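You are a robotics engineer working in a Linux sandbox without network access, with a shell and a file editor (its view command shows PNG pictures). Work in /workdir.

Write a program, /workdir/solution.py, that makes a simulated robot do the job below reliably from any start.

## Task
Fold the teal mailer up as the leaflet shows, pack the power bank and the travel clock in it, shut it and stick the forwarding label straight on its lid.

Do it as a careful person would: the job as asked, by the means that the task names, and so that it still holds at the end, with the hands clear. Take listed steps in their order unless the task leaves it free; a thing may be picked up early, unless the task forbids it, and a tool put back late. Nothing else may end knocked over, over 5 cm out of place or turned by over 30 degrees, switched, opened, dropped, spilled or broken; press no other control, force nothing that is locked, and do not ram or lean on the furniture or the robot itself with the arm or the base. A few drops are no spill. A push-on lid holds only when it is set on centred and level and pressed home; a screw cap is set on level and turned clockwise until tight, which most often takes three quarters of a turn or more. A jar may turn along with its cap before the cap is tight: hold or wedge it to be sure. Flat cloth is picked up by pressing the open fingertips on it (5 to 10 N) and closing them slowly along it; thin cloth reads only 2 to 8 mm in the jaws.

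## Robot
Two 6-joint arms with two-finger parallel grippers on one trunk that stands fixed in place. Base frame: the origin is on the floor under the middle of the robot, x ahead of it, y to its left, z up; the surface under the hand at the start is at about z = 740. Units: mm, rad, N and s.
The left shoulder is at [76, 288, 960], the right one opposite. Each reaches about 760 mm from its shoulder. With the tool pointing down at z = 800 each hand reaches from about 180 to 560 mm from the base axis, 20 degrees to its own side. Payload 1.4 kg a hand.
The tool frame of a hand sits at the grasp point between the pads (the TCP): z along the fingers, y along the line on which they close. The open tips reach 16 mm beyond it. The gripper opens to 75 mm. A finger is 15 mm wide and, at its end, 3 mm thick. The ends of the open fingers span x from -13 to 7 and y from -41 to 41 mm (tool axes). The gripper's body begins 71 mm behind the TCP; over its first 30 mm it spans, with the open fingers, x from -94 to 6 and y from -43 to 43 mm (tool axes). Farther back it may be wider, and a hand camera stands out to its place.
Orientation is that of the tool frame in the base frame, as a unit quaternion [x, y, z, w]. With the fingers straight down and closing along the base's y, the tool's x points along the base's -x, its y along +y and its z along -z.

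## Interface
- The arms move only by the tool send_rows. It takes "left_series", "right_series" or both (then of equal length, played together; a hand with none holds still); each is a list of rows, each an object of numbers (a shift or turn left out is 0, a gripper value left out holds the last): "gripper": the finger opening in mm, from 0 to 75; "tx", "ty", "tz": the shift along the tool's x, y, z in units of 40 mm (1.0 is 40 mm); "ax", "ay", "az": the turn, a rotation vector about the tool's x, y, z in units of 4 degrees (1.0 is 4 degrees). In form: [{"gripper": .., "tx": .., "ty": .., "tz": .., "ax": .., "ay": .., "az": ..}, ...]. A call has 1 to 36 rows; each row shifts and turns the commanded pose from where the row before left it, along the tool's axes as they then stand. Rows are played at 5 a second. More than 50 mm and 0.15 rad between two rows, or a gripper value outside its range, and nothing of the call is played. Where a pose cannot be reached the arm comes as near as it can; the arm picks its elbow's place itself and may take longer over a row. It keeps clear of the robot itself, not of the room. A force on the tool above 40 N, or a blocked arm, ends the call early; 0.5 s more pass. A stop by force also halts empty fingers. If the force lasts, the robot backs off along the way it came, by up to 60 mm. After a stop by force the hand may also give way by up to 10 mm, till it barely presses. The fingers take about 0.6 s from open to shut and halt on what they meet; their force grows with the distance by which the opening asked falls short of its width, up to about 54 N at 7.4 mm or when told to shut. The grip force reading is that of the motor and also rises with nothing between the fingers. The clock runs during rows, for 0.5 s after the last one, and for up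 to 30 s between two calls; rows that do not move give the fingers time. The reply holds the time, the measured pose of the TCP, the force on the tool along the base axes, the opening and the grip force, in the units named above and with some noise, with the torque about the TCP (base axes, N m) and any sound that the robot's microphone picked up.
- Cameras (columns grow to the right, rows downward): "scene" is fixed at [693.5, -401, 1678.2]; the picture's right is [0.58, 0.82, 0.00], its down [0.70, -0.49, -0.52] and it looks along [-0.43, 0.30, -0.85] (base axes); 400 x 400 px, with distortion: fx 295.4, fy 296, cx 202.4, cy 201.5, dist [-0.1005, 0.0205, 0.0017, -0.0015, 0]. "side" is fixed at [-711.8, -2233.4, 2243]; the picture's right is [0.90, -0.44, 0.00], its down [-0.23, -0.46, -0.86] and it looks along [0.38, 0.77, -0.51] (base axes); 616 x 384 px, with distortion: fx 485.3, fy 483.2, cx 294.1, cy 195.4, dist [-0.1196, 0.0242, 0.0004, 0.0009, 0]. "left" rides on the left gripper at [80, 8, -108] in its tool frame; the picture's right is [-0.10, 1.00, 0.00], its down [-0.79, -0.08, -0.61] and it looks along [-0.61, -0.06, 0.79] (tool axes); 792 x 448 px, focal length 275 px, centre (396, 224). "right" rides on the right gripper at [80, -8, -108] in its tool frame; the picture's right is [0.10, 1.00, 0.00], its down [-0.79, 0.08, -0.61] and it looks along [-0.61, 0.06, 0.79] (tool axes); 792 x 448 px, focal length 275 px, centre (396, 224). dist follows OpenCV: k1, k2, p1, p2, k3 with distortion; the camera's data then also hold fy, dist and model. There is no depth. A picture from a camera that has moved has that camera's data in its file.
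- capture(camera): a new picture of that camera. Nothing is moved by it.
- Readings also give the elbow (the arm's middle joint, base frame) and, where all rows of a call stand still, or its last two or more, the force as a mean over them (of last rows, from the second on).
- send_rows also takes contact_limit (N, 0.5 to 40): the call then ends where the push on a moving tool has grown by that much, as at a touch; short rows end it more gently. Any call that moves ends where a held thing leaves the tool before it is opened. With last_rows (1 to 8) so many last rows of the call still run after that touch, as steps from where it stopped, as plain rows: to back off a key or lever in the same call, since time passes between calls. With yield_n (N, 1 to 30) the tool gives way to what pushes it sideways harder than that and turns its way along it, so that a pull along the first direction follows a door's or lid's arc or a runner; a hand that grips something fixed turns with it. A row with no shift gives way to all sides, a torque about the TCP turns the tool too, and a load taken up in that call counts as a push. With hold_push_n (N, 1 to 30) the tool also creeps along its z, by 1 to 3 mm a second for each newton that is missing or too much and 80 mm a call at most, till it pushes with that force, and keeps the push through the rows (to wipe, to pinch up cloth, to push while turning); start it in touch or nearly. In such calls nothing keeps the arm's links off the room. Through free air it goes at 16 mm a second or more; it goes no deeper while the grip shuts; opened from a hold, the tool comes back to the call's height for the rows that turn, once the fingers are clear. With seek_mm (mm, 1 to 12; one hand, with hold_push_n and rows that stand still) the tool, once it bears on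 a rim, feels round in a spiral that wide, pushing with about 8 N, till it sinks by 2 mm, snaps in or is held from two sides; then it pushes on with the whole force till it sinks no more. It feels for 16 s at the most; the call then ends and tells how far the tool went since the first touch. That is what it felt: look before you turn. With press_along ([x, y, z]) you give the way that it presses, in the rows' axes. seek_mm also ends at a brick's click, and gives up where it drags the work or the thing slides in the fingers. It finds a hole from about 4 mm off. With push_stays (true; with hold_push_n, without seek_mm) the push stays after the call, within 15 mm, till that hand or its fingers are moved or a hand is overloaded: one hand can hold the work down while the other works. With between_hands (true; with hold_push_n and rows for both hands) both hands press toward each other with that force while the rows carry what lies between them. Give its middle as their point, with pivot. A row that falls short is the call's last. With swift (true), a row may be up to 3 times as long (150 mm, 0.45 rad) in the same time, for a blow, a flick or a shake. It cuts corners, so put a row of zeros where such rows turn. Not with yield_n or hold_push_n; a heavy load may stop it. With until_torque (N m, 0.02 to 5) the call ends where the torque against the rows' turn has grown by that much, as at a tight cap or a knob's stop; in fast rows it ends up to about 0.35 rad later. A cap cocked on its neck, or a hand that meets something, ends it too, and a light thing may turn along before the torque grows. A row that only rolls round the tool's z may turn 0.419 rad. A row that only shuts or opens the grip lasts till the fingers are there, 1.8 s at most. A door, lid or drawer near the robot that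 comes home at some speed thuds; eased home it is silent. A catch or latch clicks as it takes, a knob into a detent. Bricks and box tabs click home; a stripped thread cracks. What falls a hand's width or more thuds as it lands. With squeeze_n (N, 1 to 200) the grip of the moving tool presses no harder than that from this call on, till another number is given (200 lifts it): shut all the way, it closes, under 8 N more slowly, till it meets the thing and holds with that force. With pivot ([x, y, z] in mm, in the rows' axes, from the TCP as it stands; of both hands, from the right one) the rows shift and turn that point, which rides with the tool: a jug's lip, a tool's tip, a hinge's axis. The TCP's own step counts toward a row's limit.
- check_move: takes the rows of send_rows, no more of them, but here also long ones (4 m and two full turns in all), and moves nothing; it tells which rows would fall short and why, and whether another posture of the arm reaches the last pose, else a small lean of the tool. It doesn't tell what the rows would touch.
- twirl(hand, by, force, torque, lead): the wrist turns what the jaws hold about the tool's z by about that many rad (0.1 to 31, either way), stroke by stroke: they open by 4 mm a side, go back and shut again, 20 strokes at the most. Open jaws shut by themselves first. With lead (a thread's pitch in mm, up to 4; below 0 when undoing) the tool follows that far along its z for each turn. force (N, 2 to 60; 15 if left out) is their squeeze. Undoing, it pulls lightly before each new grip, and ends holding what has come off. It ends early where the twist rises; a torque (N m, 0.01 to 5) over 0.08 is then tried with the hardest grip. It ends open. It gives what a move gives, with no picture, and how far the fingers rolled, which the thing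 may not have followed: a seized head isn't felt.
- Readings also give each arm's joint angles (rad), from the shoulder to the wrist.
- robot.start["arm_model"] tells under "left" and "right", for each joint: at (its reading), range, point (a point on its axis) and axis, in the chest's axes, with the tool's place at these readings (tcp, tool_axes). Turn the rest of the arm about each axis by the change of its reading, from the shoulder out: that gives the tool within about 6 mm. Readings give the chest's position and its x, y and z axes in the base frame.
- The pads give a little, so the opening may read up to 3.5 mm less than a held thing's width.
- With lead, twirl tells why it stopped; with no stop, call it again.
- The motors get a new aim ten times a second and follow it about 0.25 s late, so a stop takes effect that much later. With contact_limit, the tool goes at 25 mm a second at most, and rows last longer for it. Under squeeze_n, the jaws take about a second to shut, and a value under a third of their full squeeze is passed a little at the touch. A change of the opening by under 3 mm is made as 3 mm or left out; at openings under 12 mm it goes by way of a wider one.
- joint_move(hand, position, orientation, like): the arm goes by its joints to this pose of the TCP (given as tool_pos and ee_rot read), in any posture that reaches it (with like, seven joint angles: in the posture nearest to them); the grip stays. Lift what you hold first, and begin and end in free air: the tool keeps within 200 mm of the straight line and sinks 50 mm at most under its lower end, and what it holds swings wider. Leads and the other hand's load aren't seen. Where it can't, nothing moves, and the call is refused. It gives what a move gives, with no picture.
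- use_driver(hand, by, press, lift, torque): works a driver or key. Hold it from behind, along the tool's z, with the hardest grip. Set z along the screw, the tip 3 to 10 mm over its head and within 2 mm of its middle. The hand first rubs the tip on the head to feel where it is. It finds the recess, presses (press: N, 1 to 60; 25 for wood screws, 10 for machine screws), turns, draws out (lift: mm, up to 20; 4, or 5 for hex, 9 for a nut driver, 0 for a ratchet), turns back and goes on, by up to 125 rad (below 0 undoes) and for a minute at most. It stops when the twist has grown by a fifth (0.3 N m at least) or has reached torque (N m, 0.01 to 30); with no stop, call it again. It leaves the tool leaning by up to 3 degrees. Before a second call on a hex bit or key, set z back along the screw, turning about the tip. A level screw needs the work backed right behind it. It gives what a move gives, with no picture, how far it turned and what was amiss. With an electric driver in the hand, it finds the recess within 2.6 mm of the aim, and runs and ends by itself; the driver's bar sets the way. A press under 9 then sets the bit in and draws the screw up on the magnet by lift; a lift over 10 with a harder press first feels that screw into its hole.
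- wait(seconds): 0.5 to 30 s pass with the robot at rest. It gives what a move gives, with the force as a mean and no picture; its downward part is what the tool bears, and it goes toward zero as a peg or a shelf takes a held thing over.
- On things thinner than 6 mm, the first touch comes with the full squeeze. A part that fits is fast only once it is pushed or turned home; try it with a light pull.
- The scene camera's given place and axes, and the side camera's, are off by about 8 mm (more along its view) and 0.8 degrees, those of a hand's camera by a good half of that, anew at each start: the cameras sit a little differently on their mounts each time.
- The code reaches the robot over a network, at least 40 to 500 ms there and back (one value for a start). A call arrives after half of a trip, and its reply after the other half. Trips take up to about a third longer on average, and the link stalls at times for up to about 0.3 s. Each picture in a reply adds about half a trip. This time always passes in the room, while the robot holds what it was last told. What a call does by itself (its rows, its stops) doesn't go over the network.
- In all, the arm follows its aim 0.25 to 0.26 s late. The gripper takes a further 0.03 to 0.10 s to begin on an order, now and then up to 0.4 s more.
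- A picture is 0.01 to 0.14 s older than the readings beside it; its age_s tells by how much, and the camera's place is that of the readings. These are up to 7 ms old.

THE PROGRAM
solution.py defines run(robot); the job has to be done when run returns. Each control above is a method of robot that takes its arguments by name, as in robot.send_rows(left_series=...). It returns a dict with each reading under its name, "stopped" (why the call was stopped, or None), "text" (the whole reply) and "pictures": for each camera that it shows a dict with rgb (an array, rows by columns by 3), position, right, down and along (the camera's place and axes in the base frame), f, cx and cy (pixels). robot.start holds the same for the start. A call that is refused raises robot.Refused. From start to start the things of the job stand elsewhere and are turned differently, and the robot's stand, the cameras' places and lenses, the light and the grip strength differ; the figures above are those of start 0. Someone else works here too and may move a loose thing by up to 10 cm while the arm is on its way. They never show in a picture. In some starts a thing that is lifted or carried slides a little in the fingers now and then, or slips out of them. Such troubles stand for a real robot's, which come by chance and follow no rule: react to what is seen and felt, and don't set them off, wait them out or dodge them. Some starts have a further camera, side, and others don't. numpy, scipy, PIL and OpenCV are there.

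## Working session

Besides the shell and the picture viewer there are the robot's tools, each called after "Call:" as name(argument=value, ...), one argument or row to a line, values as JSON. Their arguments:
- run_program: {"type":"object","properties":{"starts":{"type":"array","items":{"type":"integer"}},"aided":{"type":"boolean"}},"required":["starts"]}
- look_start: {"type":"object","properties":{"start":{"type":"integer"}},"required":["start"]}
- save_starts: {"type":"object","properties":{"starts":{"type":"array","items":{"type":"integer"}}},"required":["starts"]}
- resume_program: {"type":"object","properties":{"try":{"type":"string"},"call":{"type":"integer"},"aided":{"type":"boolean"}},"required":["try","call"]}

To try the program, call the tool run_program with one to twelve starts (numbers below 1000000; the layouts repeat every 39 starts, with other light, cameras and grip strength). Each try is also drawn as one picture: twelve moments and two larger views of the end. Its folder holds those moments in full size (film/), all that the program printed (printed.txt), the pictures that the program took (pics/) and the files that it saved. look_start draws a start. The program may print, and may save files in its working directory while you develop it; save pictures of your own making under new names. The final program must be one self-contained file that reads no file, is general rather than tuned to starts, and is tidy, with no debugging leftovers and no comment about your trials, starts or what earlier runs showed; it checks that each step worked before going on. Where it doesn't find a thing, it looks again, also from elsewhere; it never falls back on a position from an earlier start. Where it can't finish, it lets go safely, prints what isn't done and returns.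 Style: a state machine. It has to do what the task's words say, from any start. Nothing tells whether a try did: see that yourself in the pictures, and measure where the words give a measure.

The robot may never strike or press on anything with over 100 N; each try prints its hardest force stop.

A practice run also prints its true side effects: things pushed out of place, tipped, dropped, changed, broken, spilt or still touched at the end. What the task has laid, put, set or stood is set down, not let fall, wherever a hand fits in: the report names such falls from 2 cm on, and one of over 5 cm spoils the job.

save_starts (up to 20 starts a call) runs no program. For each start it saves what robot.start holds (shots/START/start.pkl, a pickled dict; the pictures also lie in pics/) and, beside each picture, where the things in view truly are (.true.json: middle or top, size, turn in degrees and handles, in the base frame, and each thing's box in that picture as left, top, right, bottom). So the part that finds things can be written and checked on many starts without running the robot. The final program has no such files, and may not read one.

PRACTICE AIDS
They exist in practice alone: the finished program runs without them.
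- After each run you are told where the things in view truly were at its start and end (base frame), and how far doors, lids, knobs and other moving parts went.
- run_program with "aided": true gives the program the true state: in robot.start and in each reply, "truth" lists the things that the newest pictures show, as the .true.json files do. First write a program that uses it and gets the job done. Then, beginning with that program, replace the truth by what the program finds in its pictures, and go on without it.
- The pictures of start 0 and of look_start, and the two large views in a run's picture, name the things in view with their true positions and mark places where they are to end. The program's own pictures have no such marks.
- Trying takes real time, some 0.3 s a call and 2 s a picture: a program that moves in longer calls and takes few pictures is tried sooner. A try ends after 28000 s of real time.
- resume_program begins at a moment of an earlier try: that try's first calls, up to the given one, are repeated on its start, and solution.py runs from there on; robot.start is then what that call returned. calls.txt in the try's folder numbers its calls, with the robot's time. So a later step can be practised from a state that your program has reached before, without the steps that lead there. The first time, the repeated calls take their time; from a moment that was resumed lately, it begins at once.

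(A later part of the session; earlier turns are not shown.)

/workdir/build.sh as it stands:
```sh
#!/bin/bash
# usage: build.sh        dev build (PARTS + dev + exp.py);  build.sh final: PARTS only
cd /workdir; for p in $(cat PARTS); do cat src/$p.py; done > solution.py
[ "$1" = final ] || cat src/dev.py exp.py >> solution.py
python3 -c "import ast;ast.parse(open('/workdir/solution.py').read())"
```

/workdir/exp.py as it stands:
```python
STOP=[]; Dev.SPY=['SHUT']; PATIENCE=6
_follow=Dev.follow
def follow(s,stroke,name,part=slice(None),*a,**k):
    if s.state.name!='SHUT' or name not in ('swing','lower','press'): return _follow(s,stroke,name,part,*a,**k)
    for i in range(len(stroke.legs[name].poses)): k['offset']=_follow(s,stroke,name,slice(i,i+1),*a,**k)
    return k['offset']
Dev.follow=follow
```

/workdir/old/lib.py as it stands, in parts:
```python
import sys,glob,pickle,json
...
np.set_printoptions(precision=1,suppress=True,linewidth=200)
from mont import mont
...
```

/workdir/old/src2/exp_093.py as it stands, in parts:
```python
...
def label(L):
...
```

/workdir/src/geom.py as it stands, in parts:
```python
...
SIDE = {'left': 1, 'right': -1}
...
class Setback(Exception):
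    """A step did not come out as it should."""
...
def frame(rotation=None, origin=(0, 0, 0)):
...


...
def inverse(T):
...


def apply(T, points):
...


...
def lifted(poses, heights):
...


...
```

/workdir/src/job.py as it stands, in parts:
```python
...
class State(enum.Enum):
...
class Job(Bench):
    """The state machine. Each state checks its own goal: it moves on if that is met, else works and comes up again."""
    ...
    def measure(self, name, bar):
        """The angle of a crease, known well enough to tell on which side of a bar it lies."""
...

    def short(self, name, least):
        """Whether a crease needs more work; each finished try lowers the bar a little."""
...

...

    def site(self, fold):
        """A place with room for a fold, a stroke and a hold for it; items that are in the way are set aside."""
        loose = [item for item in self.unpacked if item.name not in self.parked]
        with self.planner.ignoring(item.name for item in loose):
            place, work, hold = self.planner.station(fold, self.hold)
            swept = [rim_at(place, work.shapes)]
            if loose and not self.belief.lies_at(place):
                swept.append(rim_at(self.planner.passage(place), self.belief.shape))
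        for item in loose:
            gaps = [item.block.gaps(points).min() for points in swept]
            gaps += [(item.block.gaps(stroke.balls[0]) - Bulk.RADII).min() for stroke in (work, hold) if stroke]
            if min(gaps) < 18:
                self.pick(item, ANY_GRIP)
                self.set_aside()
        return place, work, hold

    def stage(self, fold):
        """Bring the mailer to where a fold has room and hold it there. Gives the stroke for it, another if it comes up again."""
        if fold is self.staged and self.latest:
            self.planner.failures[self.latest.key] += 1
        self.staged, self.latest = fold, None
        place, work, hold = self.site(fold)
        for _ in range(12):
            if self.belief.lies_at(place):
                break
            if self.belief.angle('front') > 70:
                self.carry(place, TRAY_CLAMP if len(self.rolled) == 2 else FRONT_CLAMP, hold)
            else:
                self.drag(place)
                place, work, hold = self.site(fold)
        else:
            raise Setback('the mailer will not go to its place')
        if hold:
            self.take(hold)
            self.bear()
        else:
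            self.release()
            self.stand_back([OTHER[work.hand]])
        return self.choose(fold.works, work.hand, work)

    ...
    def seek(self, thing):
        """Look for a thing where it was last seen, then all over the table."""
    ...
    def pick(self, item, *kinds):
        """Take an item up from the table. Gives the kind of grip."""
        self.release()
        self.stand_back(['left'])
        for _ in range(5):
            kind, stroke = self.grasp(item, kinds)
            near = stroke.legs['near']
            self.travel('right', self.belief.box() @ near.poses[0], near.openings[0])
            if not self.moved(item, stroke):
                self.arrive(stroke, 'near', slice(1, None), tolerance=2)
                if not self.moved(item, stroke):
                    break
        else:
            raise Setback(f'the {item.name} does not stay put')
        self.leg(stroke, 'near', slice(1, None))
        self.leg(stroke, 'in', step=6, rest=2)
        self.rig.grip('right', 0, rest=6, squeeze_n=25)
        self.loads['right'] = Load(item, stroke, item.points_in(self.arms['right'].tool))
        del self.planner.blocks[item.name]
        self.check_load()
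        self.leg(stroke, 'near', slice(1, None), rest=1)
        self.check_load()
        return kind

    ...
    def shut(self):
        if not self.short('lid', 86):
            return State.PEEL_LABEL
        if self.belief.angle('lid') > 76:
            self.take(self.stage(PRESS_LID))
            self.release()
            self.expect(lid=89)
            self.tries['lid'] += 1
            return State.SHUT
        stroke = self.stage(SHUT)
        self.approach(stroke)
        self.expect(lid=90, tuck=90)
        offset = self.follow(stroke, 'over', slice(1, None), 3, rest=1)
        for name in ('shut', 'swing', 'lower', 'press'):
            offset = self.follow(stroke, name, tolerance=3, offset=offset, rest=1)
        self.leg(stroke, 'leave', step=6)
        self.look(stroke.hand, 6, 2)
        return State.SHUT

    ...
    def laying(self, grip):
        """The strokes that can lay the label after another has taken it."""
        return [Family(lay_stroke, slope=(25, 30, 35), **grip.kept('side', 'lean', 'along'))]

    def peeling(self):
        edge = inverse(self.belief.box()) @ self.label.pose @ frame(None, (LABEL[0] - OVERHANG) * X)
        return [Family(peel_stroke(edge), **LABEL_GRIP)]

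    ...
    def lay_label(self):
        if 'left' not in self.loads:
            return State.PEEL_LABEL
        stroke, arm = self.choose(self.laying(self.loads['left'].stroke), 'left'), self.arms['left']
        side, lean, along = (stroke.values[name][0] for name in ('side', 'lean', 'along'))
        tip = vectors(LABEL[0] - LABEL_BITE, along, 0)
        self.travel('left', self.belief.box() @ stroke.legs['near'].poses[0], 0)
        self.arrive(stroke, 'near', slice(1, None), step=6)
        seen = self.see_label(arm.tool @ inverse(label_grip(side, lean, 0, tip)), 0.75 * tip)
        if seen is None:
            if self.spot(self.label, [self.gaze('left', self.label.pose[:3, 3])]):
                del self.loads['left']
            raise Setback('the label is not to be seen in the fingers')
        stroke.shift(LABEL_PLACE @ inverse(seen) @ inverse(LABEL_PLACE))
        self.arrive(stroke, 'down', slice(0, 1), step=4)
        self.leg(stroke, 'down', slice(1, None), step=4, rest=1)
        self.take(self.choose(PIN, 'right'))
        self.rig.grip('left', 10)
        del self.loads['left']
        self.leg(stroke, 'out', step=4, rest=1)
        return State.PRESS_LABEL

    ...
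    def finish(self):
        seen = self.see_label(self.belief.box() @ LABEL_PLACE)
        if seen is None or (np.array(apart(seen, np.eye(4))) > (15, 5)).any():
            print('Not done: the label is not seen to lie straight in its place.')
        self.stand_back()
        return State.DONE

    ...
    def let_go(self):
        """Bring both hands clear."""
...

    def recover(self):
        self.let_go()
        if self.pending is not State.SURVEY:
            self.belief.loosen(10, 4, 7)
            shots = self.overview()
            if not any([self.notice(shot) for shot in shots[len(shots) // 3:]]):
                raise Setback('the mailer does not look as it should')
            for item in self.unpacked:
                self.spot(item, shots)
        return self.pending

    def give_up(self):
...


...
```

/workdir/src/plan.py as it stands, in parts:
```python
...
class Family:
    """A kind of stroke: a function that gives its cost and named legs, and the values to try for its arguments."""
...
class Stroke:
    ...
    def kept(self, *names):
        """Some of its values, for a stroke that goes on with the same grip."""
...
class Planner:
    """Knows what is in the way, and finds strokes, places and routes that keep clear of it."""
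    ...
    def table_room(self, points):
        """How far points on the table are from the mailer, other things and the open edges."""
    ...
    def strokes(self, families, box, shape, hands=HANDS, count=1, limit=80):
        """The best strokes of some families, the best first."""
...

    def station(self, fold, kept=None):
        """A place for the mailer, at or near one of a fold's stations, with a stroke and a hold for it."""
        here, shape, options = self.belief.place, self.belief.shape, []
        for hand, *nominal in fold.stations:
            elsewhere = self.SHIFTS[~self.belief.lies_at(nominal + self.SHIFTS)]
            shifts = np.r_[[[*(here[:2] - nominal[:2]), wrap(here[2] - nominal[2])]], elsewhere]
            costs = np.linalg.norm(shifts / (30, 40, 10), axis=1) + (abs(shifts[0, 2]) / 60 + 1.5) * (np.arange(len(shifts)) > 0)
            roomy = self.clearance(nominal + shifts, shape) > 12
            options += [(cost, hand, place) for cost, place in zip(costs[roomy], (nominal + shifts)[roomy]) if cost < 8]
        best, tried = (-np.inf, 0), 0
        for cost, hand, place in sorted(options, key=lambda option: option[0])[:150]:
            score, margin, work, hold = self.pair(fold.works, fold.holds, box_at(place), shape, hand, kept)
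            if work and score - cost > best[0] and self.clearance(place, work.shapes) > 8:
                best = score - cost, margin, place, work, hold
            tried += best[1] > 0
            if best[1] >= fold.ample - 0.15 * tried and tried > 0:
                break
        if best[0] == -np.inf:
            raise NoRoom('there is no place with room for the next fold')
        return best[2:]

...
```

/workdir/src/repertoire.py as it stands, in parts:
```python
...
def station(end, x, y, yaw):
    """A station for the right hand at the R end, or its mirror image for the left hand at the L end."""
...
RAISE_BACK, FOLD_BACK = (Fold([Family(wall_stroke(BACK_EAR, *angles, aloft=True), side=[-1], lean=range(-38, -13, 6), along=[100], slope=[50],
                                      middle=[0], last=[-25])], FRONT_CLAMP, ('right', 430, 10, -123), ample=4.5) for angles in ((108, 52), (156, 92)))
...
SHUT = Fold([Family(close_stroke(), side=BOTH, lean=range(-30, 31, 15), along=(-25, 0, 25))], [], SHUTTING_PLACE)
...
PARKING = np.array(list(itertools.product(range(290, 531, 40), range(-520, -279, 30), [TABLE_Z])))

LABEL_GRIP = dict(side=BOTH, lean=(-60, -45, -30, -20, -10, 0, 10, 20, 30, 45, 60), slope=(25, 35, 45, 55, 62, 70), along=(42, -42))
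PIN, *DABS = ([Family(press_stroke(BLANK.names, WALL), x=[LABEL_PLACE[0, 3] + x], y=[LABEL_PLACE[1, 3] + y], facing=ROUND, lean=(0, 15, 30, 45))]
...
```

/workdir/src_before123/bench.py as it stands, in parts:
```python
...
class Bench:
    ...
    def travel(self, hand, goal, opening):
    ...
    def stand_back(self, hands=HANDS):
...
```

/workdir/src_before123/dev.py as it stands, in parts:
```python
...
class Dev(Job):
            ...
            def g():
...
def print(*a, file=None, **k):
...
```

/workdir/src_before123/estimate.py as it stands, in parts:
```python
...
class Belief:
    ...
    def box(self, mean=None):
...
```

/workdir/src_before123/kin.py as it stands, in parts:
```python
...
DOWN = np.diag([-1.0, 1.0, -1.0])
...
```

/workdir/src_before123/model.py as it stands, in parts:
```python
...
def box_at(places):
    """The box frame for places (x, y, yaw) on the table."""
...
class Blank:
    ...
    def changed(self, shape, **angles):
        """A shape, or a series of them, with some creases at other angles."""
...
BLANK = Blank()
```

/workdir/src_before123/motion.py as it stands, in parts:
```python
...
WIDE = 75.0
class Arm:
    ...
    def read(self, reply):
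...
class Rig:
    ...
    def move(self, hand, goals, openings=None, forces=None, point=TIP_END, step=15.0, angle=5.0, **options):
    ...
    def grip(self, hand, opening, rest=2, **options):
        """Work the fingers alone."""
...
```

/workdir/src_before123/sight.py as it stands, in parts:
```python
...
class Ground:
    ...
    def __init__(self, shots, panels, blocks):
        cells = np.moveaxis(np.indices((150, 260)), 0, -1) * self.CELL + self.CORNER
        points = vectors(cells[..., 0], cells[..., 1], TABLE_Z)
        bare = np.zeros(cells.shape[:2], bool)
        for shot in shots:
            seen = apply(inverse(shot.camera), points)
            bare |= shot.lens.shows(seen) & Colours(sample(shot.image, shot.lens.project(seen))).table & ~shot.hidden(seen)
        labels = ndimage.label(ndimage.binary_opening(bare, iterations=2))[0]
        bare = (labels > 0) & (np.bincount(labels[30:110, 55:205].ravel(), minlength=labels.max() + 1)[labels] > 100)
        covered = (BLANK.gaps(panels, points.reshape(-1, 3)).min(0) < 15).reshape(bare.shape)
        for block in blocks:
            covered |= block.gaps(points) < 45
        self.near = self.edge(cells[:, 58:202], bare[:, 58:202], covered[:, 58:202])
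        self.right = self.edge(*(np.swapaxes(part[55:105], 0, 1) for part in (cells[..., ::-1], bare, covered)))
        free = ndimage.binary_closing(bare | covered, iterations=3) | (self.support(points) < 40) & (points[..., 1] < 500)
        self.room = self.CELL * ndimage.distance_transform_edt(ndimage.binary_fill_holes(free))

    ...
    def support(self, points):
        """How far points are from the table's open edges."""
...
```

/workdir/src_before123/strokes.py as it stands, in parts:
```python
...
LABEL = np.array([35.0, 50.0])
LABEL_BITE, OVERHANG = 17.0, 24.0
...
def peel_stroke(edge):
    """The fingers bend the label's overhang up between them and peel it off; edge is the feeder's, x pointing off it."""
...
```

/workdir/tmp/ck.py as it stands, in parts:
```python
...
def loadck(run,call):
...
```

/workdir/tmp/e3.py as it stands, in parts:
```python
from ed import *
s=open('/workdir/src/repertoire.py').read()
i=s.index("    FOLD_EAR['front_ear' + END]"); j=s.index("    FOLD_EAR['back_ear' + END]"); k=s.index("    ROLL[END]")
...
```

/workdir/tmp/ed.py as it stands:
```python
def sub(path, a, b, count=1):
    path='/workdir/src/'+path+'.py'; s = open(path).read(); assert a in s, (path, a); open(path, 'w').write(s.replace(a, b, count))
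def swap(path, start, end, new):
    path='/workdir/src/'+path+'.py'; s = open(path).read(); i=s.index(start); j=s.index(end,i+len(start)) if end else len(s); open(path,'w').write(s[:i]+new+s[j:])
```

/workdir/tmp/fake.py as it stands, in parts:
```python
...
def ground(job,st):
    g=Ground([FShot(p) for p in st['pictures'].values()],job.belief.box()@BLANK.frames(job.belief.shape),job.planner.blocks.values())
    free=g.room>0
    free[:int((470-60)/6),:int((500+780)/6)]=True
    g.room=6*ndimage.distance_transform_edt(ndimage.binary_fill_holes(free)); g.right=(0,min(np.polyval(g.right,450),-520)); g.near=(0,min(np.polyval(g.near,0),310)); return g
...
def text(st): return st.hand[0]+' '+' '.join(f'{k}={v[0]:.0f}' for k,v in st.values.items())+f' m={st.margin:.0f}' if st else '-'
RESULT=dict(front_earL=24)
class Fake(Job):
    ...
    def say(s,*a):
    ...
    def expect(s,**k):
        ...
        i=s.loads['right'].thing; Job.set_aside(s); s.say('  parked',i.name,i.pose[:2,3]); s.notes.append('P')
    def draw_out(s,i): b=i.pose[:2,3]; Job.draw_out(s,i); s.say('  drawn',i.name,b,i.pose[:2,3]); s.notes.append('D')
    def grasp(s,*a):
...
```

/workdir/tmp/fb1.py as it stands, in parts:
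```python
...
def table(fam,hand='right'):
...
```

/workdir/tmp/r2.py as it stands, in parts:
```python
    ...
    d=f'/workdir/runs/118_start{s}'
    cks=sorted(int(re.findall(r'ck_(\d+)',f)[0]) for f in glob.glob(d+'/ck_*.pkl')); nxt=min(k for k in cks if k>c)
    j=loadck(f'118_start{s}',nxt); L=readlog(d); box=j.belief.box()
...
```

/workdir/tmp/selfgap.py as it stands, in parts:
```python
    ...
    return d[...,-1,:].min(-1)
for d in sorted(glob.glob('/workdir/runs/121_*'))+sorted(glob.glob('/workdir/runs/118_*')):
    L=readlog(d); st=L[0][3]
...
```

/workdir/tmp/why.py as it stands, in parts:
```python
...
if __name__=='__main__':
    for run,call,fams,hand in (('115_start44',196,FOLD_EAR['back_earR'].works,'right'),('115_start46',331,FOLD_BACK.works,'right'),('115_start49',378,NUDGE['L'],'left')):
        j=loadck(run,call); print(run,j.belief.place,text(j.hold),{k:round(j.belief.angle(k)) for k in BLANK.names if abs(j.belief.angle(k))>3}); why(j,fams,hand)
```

View /workdir/tmp/a.png

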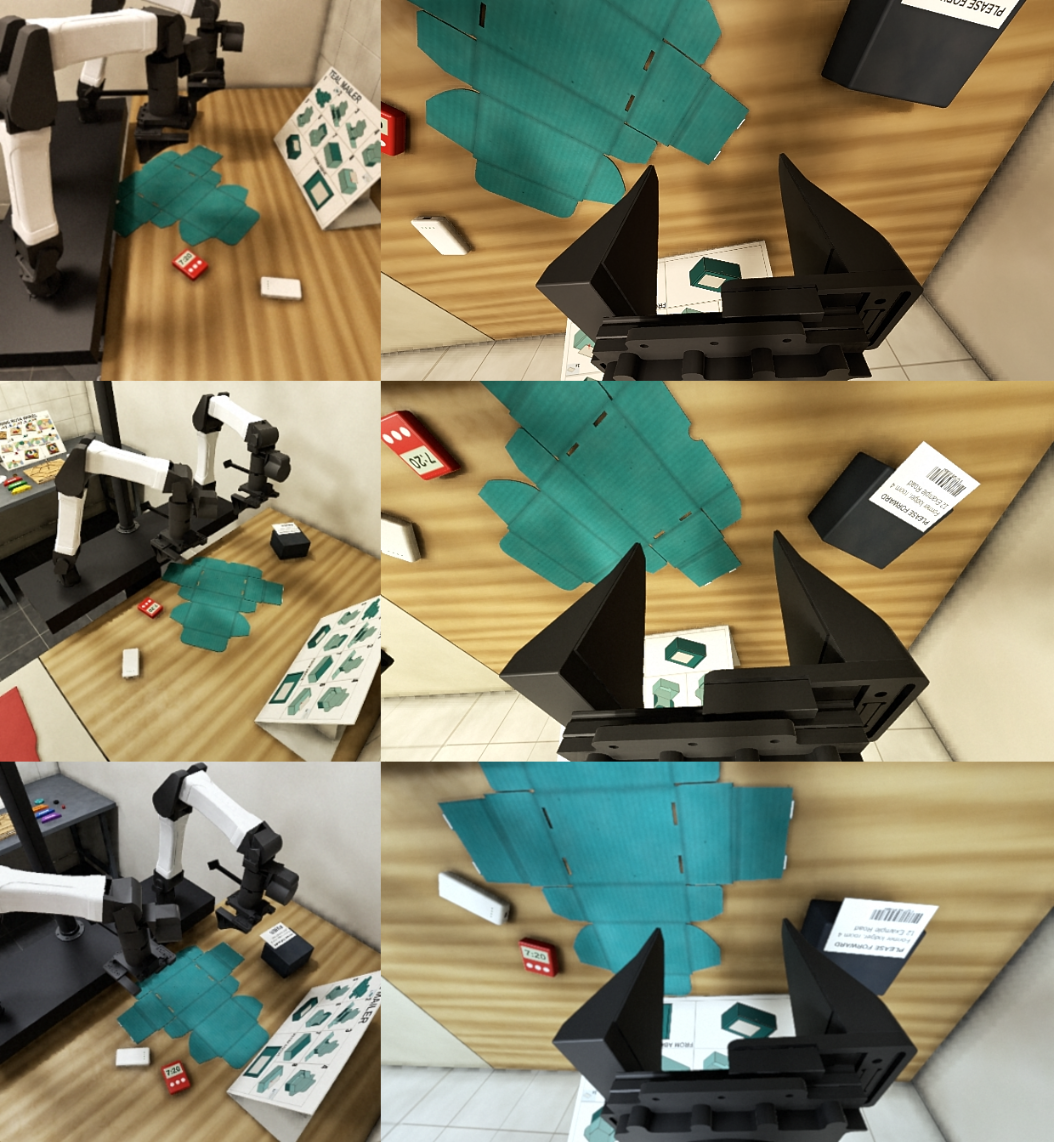

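```bash
cd /workdir/tmp && export OMP_NUM_THREADS=1 OPENBLAS_NUM_THREADS=1; cat > l7.py <<'EOF'
from why import *
from fake import Fake
j=Fake(23,False); P=j.planner
base=dict(front=90,back=90,wingL=90,wingR=90,**{a+e:90 for a in ('outer','top','inner','front_ear','back_ear') for e in 'LR'})
for k,v in base.items(): j.belief.expect(k,v,1)
for i in j.items: del P.blocks[i.name]
shut=BLANK.changed(j.belief.shape,lid=90,tuck=90); opened=BLANK.changed(j.belief.shape,lid=0,tuck=58)
yaws=range(-160,-19,10); print(' '*28,*[f'{y:4d}' for y in yaws])
def row(tag,fams,hand,shape,xy):
    out=[]
    for yaw in yaws:
        s=P.strokes(fams,box_at((*xy,yaw)),shape,[hand]); out.append(f'{s[0].margin:4.0f}' if s else '   .')
    print(f'{tag:17s}{str(xy):11s}',*out)
for xy in ((420,-30),(470,-30),(420,-100),(470,60)): row('shut R',SHUT.works,'right',opened,xy)
for xy in ((420,30),(470,30)): row('shut L',SHUT.works,'left',opened,xy)
for side,lean in ((1,0),(1,30),(1,45),(-1,-45),(1,60),(-1,30),(1,-30)):
    for xy in ((420,-30),(470,-30),(470,60)): row(f'lay {side} {lean}',[Family(lay_stroke,slope=(25,30,35),side=[side],lean=[lean],along=[42])],'left',shut,xy)
EOF
python3 l7.py
```

```text
                             -160 -150 -140 -130 -120 -110 -100  -90  -80  -70  -60  -50  -40  -30  -20
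shut R           (420, -30)    29   29   29   22   16    4    .    .    .    .    .    .    .    .    .
shut R           (470, -30)    27   24   13   10    .    .    .    .    .    .    .    .    .    .    .
shut R           (420, -100)   29   29   28   21   12    1    0    .    .    .    .    .    .    .    1
shut R           (470, 60)      4   18   10    .    .    .    .    .    .    .    .    .    .    .    .
shut L           (420, 30)      .    .    .    .    .    .    .    .    .    4   16   22   29   29   29
shut L           (470, 30)      .    .    .    .    .    .    .    .    .    .    .   10   14   24   27
lay 1 0          (420, -30)    28   13   13   20   11    5    .    .    .    .    .    .    .    .    .
lay 1 0          (470, -30)    37   28   21   19   19   11    0    .    .    .    .    .    .    .    .
lay 1 0          (470, 60)     26   27   19   17   17   15    7    .    .    .    .    .    .    .    .
lay 1 30         (420, -30)    -2    .    .    2    .    .    .    .    .    .    .    .    .    .    .
lay 1 30         (470, -30)    21   23   18   16    0    .    .    .    .    .    .    .    .    .    .
lay 1 30         (470, 60)     15   14   15   16   10    .    .    .    .    .    .    .    .    .    .
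lay 1 45         (420, -30)     .    .   -1    .    .    .    .    .    .    .    .    .    .    .    .
lay 1 45         (470, -30)    22   22   13    1    .    .    .    .    .    .    .    .    .    .    .
lay 1 45         (470, 60)     10   11   14   12    .    .    .    .    .    .    .    .    .    .    .
lay -1 -45       (420, -30)     .    .    .    .    .    .    .    .    .    .    .    .    .    .    .
lay -1 -45       (470, -30)     6    2    2   10   10    .    .    .    .    .    .    .    .    .    .
lay -1 -45       (470, 60)      0    2    2   10   14   13    .    .    .    .    .    .    .    .    .
lay 1 60         (420, -30)     .    .    .    .    .    .    .    .    .    .    .    .    .    .    .
lay 1 60         (470, -30)    17   18    1    .    .    .    .    .    .    .    .    .    .    .    .
lay 1 60         (470, 60)      .   13   14    .    .    .    .    .    .    .    .    .    .    .    .
lay -1 30        (420, -30)     .    5   18   20   21   13   24   23   25   14   22   16    .    .    .
lay -1 30        (470, -30)     .    .   17   19   17   19   25   29   32   32   26   11    .    .    .
lay -1 30        (470, 60)      .    .    .   16   17   19   22   18   28   31   30   23   18    1    .
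lay 1 -30        (420, -30)    -3   -3   -2   -3   -3   -3   -3    .    .    .    .    .    .    .    .
lay 1 -30        (470, -30)    -2   -2   -2   -3   -3   -3   -3   -3    .    .    .    .    .    .    .
lay 1 -30        (470, 60)     -3   -3   -2   -2   -3   -3   -3   -3    .    .    .    .    .    .    .
```

```bash
cd /workdir/tmp && export OMP_NUM_THREADS=1 OPENBLAS_NUM_THREADS=1; cat > g3.py <<'EOF'
from ck import *
ims=[]
for d in sorted(glob.glob('/workdir/runs/121_*')):
    c=sorted(int(f.split('_')[-1][:-4]) for f in glob.glob(d+'/ck_*.pkl'))[1]
    j=loadck(d.split('/')[-1],c); g=j.planner.ground; im=np.zeros(g.room.shape+(3,),np.uint8); im[g.room>0]=(150,190,215)
    cells=np.moveaxis(np.indices(g.room.shape),0,-1)*6+g.CORNER; im[(g.support(cells)<0)&(g.room>0)]=(90,90,90); im[:,int((500+780)/6)]=(0,0,255); im[:,int((700+780)/6)]=(255,0,0)
    px=lambda P:np.round((np.asarray(P)[...,:2]-g.CORNER)/6)[...,::-1].astype(np.int32)
    for n,b in j.planner.blocks.items(): cv2.fillPoly(im,[px(apply(b.pose,b.half*np.array([(1,1,0),(1,-1,0),(-1,-1,0),(-1,1,0)])))],{'f':(40,140,40),'p':(255,255,255),'t':(0,0,255)}[n[0]])
    im=np.ascontiguousarray(im[::-1,::-1]); cv2.putText(im,d[-2:],(5,20),0,.7,(0,255,255),2); ims.append(im)
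cv2.imwrite('a.png',np.vstack([np.hstack(ims[i:i+4]) for i in range(0,12,4)]))
EOF
python3 g3.py
```

```text
(no output)
```

View /workdir/tmp/a.png

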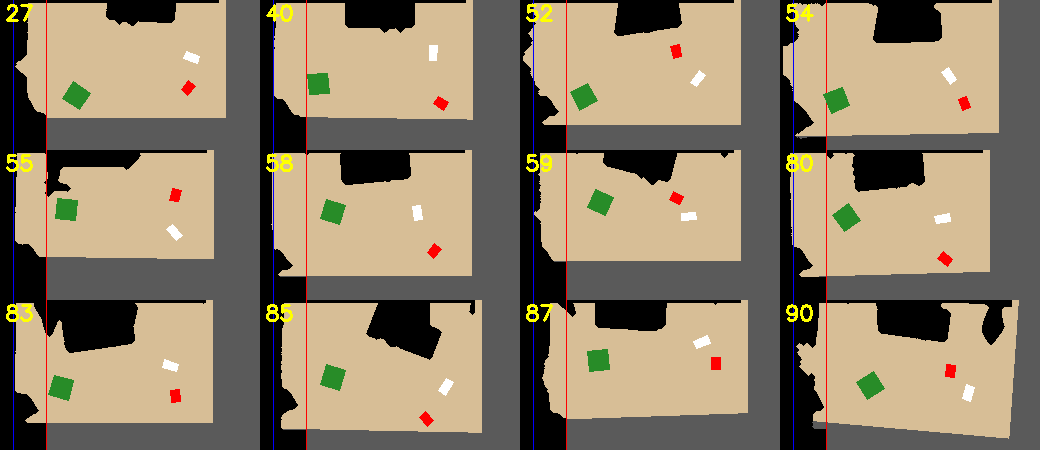

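```bash
cd /workdir/tmp && export OMP_NUM_THREADS=1 OPENBLAS_NUM_THREADS=1; cat > e4.py <<'EOF'
from ed import *
sub('sight','''        free = ndimage.binary_closing(bare | covered, iterations=3) | (self.support(points) < 40) & (points[..., 1] < 500)
''','''        wall = max(np.percentile((bare * cells[..., 1])[55:105].max(1), 25) - 20, 500)
        unseen = (self.support(points) < np.where(cells[..., 1] > 450, 140, 40)) & (cells[..., 1] < wall)
        free = ndimage.binary_closing(bare | covered, iterations=3) | unseen
''')
sub('plan','''    def station(self, fold, kept=None):
        """A place for the mailer, at or near one of a fold's stations, with a stroke and a hold for it."""
''','''    def station(self, fold, kept=None, loss=None):
        """A place for the mailer, at or near one of a fold's stations, with a stroke and a hold for it.

        The loss tells how much worse than need be a place is for the work that follows.
        """
''')
sub('plan','''            if work and score - cost > best[0] and''','''            if work and loss:
                lost = loss(place)
                score, margin = score - lost, min(margin, self.AMPLE - lost)
            if work and score - cost > best[0] and''')
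sub('job','def site(self, fold):','def site(self, fold, loss=None):')
sub('job','self.planner.station(fold, self.hold)','self.planner.station(fold, self.hold, loss)')
sub('job','def stage(self, fold):','def stage(self, fold, loss=None):')
sub('job','''        place, work, hold = self.site(fold)
        for _''','''        place, work, hold = self.site(fold, loss)
        for _''')
sub('job','''        stroke = self.stage(SHUT)
''','''        peels = self.peels()
        stroke = self.stage(SHUT, lambda place: self.peel_for(peels, place)[0])
''')
swap('job','    def peeling(self):','        near = stroke.legs','''    def peels(self):
        """The best stroke that takes the label for each way of having it in the fingers, the best first."""
        edge = inverse(self.belief.box()) @ self.label.pose @ frame(None, (LABEL[0] - OVERHANG) * X)
        shape, best = BLANK.changed(self.belief.shape, lid=90), {}
        for stroke in self.planner.strokes([Family(peel_stroke(edge), **LABEL_GRIP)], self.belief.box(), shape, ['left'], count=40, limit=400):
            best.setdefault(np.r_[tuple(stroke.kept(*LABEL_HOLD).values())].tobytes(), stroke)
        return list(best.values())

    def peel_for(self, peels, place):
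        """The peel that best suits the shut mailer at a place, and how much worse it and its laying are than need be."""
        shape, best = BLANK.changed(self.belief.shape, lid=90), (60.0, None)
        for peel in peels:
            loss = peels[0].score - peel.score
            if loss < best[0]:
                for lay in self.planner.strokes(self.laying(peel), box_at(place), shape, ['left']):
                    best = min(best, (loss + Planner.AMPLE - lay.score, peel), key=lambda option: option[0])
        return best

    def peel_label(self):
        self.stand_back()
        self.seek(self.label)
        stroke = self.peel_for(self.peels(), self.belief.place)[1]
        if stroke is None:
            raise Setback('the left hand has no room to take the label and lay it')
''')
sub('job',"**grip.kept('side', 'lean', 'along'))]","**grip.kept(*LABEL_HOLD))]")
sub('job',"for name in ('side', 'lean', 'along'))","for name in LABEL_HOLD)")
sub('repertoire','LABEL_GRIP = ',"LABEL_HOLD = 'side', 'lean', 'along'\nLABEL_GRIP = ")
sub('repertoire','lean=(-60, -45, -30, -20, -10, 0, 10, 20, 30, 45, 60), slope=(25, 35, 45, 55, 62, 70)','lean=range(-60, 61, 10), slope=(25, 35, 45, 55, 62, 68, 73)')
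s=open('fake.py').read()
s=s.replace("free[:int((470-60)/6),:int((500+780)/6)]=True","free[:int((470-60)/6),:int((580+780)/6)]=True")
s=s.replace("    def draw_out(","    def peel_for(s,p,pl):\n        r=Job.peel_for(s,p,pl); s.say('  peel',pl,round(r[0],1),text(r[1])); s.least['peel']=r[1].margin if r[1] else -9; return r\n    def draw_out(")
open('fake.py','w').write(s)
EOF
python3 e4.py; (timeout 550 python3 fake.py -v 17 4 > o1.txt 2>&1 &  timeout 550 python3 fake.py -v 23 5 > o2.txt 2>&1; wait); for f in o1.txt o2.txt; do awk '/== SHUT/{p=1} /== PRESS_LABEL/{p=0} p||/calls/' $f | grep -v "^==" | cut -c1-200 | awk '/peel/{l=$0;n++;next} {if(l)print n,l; l="";n=0; print}'; done
```

```text
1   peel [ 430.    0. -130.] 1.5 l side=1 lean=40 slope=25 along=-42 m=22
  stroke r side=-1 lean=30 along=0 m=14
1   peel [ 430.    0. -130.] 1.5 l side=1 lean=40 slope=25 along=-42 m=22
  stroke l slope=25 side=1 lean=40 along=-42 m=19
  stroke r x=17 y=13 facing=270 lean=15 m=16
  take r x=17 y=13 facing=270 lean=15 m=16
17 56s calls 421+72 rows 3873 {'P': 2, 'd': 4, 't': 18, 's': 9} {} 
1   peel [ 430.    0. -130.] 1.9 l side=1 lean=0 slope=25 along=-42 m=18
  stroke r side=-1 lean=30 along=0 m=14
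1   peel [ 430.    0. -130.] 1.9 l side=1 lean=0 slope=25 along=-42 m=18
  stroke l slope=25 side=1 lean=0 along=-42 m=14
  stroke r x=17 y=13 facing=210 lean=15 m=17
  take r x=17 y=13 facing=210 lean=15 m=17
4 60s calls 422+72 rows 3886 {'P': 2, 'd': 4, 't': 18, 's': 9} {} 
1   peel [ 430.    0. -130.] 1.9 l side=1 lean=0 slope=25 along=-42 m=20
  stroke r side=-1 lean=30 along=0 m=13
1   peel [ 430.    0. -130.] 1.9 l side=1 lean=0 slope=25 along=-42 m=20
  stroke l slope=25 side=1 lean=0 along=-42 m=14
  stroke r x=17 y=13 facing=210 lean=15 m=17
  take r x=17 y=13 facing=210 lean=15 m=17
23 57s calls 432+76 rows 4092 {'P': 2, 'd': 6, 't': 18, 's': 9} {} 
1   peel [ 430.    0. -130.] 2.0 l side=1 lean=0 slope=25 along=-42 m=18
  stroke r side=-1 lean=30 along=0 m=14
1   peel [ 430.    0. -130.] 2.0 l side=1 lean=0 slope=25 along=-42 m=18
  stroke l slope=25 side=1 lean=0 along=-42 m=14
  stroke r x=17 y=13 facing=210 lean=15 m=17
  take r x=17 y=13 facing=210 lean=15 m=17
5 60s calls 408+66 rows 3608 {'t': 18, 'P': 2, 'd': 1, 's': 10} {} 
```

```bash
cd /workdir/tmp && cat > e4.py <<'EOF'
from ed import *
sub('job','''        if not self.short('lid', 86):
            return State.PEEL_LABEL
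''','''        if not self.short('lid', 86):
            return State.FINISH if self.visits[State.PRESS_LABEL] else State.PEEL_LABEL
''')
sub('job','''        peels = self.peels()
        stroke = self.stage(SHUT, lambda place: self.peel_for(peels, place)[0])
''','''        peels = self.peels()
        stroke = self.stage(SHUT, lambda place: self.peel_for(peels, place)[0] if peels else 0)
''')
sub('job','''        if seen is None or (np.array''','''        if self.measure('lid', 76) < 76:
            return State.SHUT
        if seen is None or (np.array''')
sub('job','''        self.let_go()
        return State.DONE
''','''        with suppress(*self.troubles):
            self.let_go()
        for hand in list(self.loads):
            self.unload(hand)
        self.stand_back()
        return State.DONE
''')
sub('job','''    def recover(self):''','''    def unload(self, hand):
        """Leave what a hand holds on bare table."""
        arm, places = self.arms[hand], PARKING * (1, -SIDE[hand], 1)
        tool = frame(DOWN, places[self.planner.table_room(places).argmax()])
        depth = max(-apply(frame(DOWN), self.loads[hand].points)[:, 2].min(), 18)
        self.travel(hand, lifted(tool, depth + 45), 0)
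        self.rig.move(hand, lifted(tool, depth), step=5, rest=2)
        self.rig.grip(hand, WIDE, squeeze_n=200)
        del self.loads[hand]
        self.rig.move(hand, lifted(arm.tool, 70))

    def recover(self):''')
EOF
python3 e4.py; grep -n "import" ../src/geom.py; grep -n "def lifted" -A4 ../src/*.py; grep -n "^SIDE\|^HANDS" ../src/*.py; cat ../src/motion.py
```

```text
1:import enum
2:import itertools
3:import re
4:from collections import Counter, namedtuple
5:from contextlib import contextmanager
6:from copy import copy
8:import cv2
9:import numpy as np
10:from scipy import ndimage
11:from scipy.optimize import least_squares, minimize
12:from scipy.sparse import csgraph, csr_matrix
13:from scipy.spatial.transform import Rotation
14:from scipy.stats import siegelslopes
../src/geom.py:103:def lifted(poses, heights):
../src/geom.py-104-    return frame(None, np.multiply.outer(heights, UP)) @ poses
../src/geom.py-105-
../src/geom.py-106-
../src/geom.py-107-def pointing(along, camera_side):
../src/geom.py:18:HANDS = ('left', 'right')
../src/geom.py:19:SIDE = {'left': 1, 'right': -1}
../src/repertoire.py:26:SIDE_CLAMP = {end: [Family(clamp_stroke('outer' + end, 9.0), side=BOTH, lean=(15, 30, 45, 55), along=(-20, 0, 20))] for end in SIGN}


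# ---------------------------------------------------------------- moving the arms

TIP_END = np.array([0.0, 0.0, 16.0])
WIDE = 75.0


class Arm:
    """One arm: its readings, the pose last commanded, and commands that make up for the joints' friction."""

    def __init__(self, hand, start):
        self.hand = hand
        chest = frame(orthonormal(np.array(start['chest axes']).T), start['chest position'])
        self.chain = Chain(start['arm_model'][hand], chest, SIDE[hand])
        self.model, self.lens = ArmModel(self.chain), Lens(start['pictures'][hand])
        self.read(start)
        self.resync()
        self.opening = min(self.width, WIDE)

    def read(self, reply):
        position, orientation, angles = (reply[f'{self.hand}_{name}'] for name in ('tool_pos', 'ee_rot', 'joint angles'))
        self.posture = dict(position=position, orientation=orientation, like=angles)
        self.stated = frame(Rotation.from_quat(orientation).as_matrix(), position)
        self.q = self.chain.refine(self.stated, np.array(angles)[JOINTS])
        self.friction = self.model.friction(self.q)
        self.width = reply[self.hand + '_grip_width']
        self.force = np.array(reply[self.hand + '_contact_force'])

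    def resync(self):
        self.command, self.q_command = self.stated.copy(), self.q.copy()

    @property
    def lean(self):
        """Which way each joint is being urged, from -1 to 1."""
        return np.clip((self.q_command - self.q) / self.friction, -1, 1)

    @property
    def tool(self):
        return self.model.links(self.q, self.lean)[0]

    @property
    def balls(self):
        """The arm where it is, and where the robot takes its command to put it."""
        return np.array([Bulk.centres(links, self.width)
                         for links in (self.model.links(self.q), self.chain.forward(self.q_command))])

    def joint_path(self, frames):
        path, margin = self.model.solve(frames)
        if margin.min() < -4:
            raise Setback(f'the {self.hand} arm cannot reach that far')
        return path

    def commands(self, path, forces=None, point=TIP_END):
        """Commands that lead each joint by its friction along a path, and bear with forces at a tool point."""
        lead, last, out = self.lean * self.friction, self.q, []
        for q, friction in zip(path, self.model.friction(path)):
            lead = np.clip(lead + 12 * (q - last), -friction, friction)
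            out.append(q + lead)
            last = q
        return np.array(out) + (0 if forces is None else self.model.strain(path, forces, point))

    def even(self, commands, openings):
        """Commands with their openings, and steps put in wherever one would be too long for a row."""
        commands = np.clip(commands, *(self.chain.limits + (0.004, -0.004)).T)
        openings = np.broadcast_to(self.opening if openings is None else openings, len(commands))
        joints = np.r_[[self.q_command], commands]
        frames, out = self.chain.forward(joints)[0], []
        for i, opening in enumerate(openings):
            distance, angle = apart(frames[i], frames[i + 1])
            count = int(np.ceil(max(distance / 44, angle / 7.6, 1e-6)))
            out += [(q, opening) for q in np.linspace(joints[i], joints[i + 1], count + 1)[1:]]
        return out

    def rows(self, steps):
        rows = []
        for q, opening in steps:
            T = self.chain.forward(q)[0]
            step = inverse(self.command) @ T
            values = np.r_[step[:3, 3] / 40, np.degrees(rot_log(step[:3, :3])) / 4]
            rows.append(dict(zip(('tx', 'ty', 'tz', 'ax', 'ay', 'az'), map(float, values))))
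            if opening != self.opening:
                rows[-1]['gripper'] = self.opening = float(np.clip(opening, 0, WIDE))
            self.command, self.q_command = T, q
        return rows


class Rig:
    """Both arms and the robot that plays their rows."""

    def __init__(self, robot):
        self.robot, self.clicks = robot, 0
        self.arms = {hand: Arm(hand, robot.start) for hand in HANDS}

    def take_in(self, reply):
        self.clicks += sum(line.count('click') for line in reply['text'].splitlines() if 'heard' in line)
        for arm in self.arms.values():
            arm.read(reply)

    def play(self, moves, rest=0, **options):
        """Play commands and openings, given per hand. It goes on after a mere slip in the fingers."""
        steps = {hand: self.arms[hand].even(*move) for hand, move in moves.items()}
        length = max(map(len, steps.values())) + rest
        steps = {hand: some + [some[-1]] * (length - len(some)) for hand, some in steps.items()}
        for first in range(0, length, 36):
            series = {hand + '_series': self.arms[hand].rows(some[first:first + 36]) for hand, some in steps.items()}
            reply = self.robot.send_rows(**series, **options)
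            self.take_in(reply)
            if reply['stopped']:
                left = {hand: ([arm.q_command], None) for hand, arm in self.arms.items()}
                for arm in self.arms.values():
                    arm.resync()
                slip = re.search(r'row (\d+).*left the tool', reply['text'])
                if not slip:
                    raise Setback(f"a move ended early: {reply['stopped']}")
                first = min(first + int(slip[1]), length - 1)
                left.update({hand: tuple(zip(*some[first:])) for hand, some in steps.items()})
                return self.play(left, **options)
            if 'short by' in reply['text']:
                for hand in steps:
                    self.stay(hand)
                if any(len(commands) > 1 for commands, _ in moves.values()):
                    raise Setback('a move fell short')

    def stay(self, hand):
        """Command an arm to where it is, so that its command is known again."""
        self.arms[hand].resync()
        self.take_in(self.robot.joint_move(hand=hand, **self.arms[hand].posture))

    def along(self, hand, goals, openings=None, forces=None, point=TIP_END, step=15.0, angle=5.0):
        """Commands and openings for a path through goals; openings and forces are given at the goals."""
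        arm = self.arms[hand]
        goals = np.reshape(goals, (-1, 4, 4))
        pieces = [densify(a, [b], step, angle, point) for a, b in zip([arm.tool, *goals], goals)]
        ends = np.cumsum([len(piece) for piece in pieces]) - 1
        rows = np.arange(ends[-1] + 1)
        if openings is not None:
            openings = np.interp(rows, ends, np.broadcast_to(openings, len(goals)))
        if forces is not None:
            forces = np.array([np.interp(rows, ends, part) for part in np.broadcast_to(forces, (len(goals), 3)).T]).T
        return arm.commands(arm.joint_path(np.concatenate(pieces)), forces, point), openings

    def move(self, hand, goals, openings=None, forces=None, point=TIP_END, step=15.0, angle=5.0, **options):
        self.play({hand: self.along(hand, goals, openings, forces, point, step, angle)}, **options)

    def grip(self, hand, opening, rest=2, **options):
        """Work the fingers alone."""
        self.play({hand: ([self.arms[hand].q_command], opening)}, rest, **options)

    def pause(self, seconds):
        self.take_in(self.robot.wait(seconds=seconds))

    def settle(self, hand, goal, point=TIP_END, tolerance=1.2):
        """Work off what the soft joints leave between the tool and its goal."""
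        arm = self.arms[hand]
        for _ in range(3):
            distance = apart(arm.tool, goal, point)[0]
            if distance < tolerance:
                break
            if distance > 16:
                raise Setback(f'something is in the way of the {hand} hand')
            error = arm.joint_path(goal) - arm.q
            urge, need = arm.q_command - arm.q, np.sign(error) * arm.friction
            slipping = np.sign(error) * (urge - need) > -0.3 * arm.friction
            urge = np.where(np.abs(error) > np.radians(0.08), np.where(slipping, urge, need) + error, urge)
            self.play({hand: ([arm.q + urge], None)}, rest=2)

    def shot(self, hand):
        picture = self.robot.capture(camera=hand)['pictures'][hand]
        image = cv2.GaussianBlur(np.ascontiguousarray(picture['rgb'][..., :3]), (0, 0), 0.7)
        return Shot(self.arms[hand], self.arms[hand].q, [arm.balls[0] for arm in self.arms.values()], image)
```

```bash
cd /workdir && sed -i 's/from contextlib import contextmanager/from contextlib import contextmanager, suppress/' src/geom.py && echo "STOP=[]; Dev.SPY=['SHUT']; PATIENCE=6" > exp.py && ./build.sh
cd tmp && export OMP_NUM_THREADS=1 OPENBLAS_NUM_THREADS=1 && timeout 200 python3 fake.py 37; (for n in 6 27 28 31 34 35 36 38 9 20 11 14 18 25 30 33 3 8; do nice -n 19 python3 fake.py $n; done > all.txt 2>&1 &)
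```

```text
37 79s calls 417+71 rows 3922 {'D': 1, 'P': 2, 'd': 3, 't': 17, 's': 9} {'FOLD_EARS': 3.0} 
```

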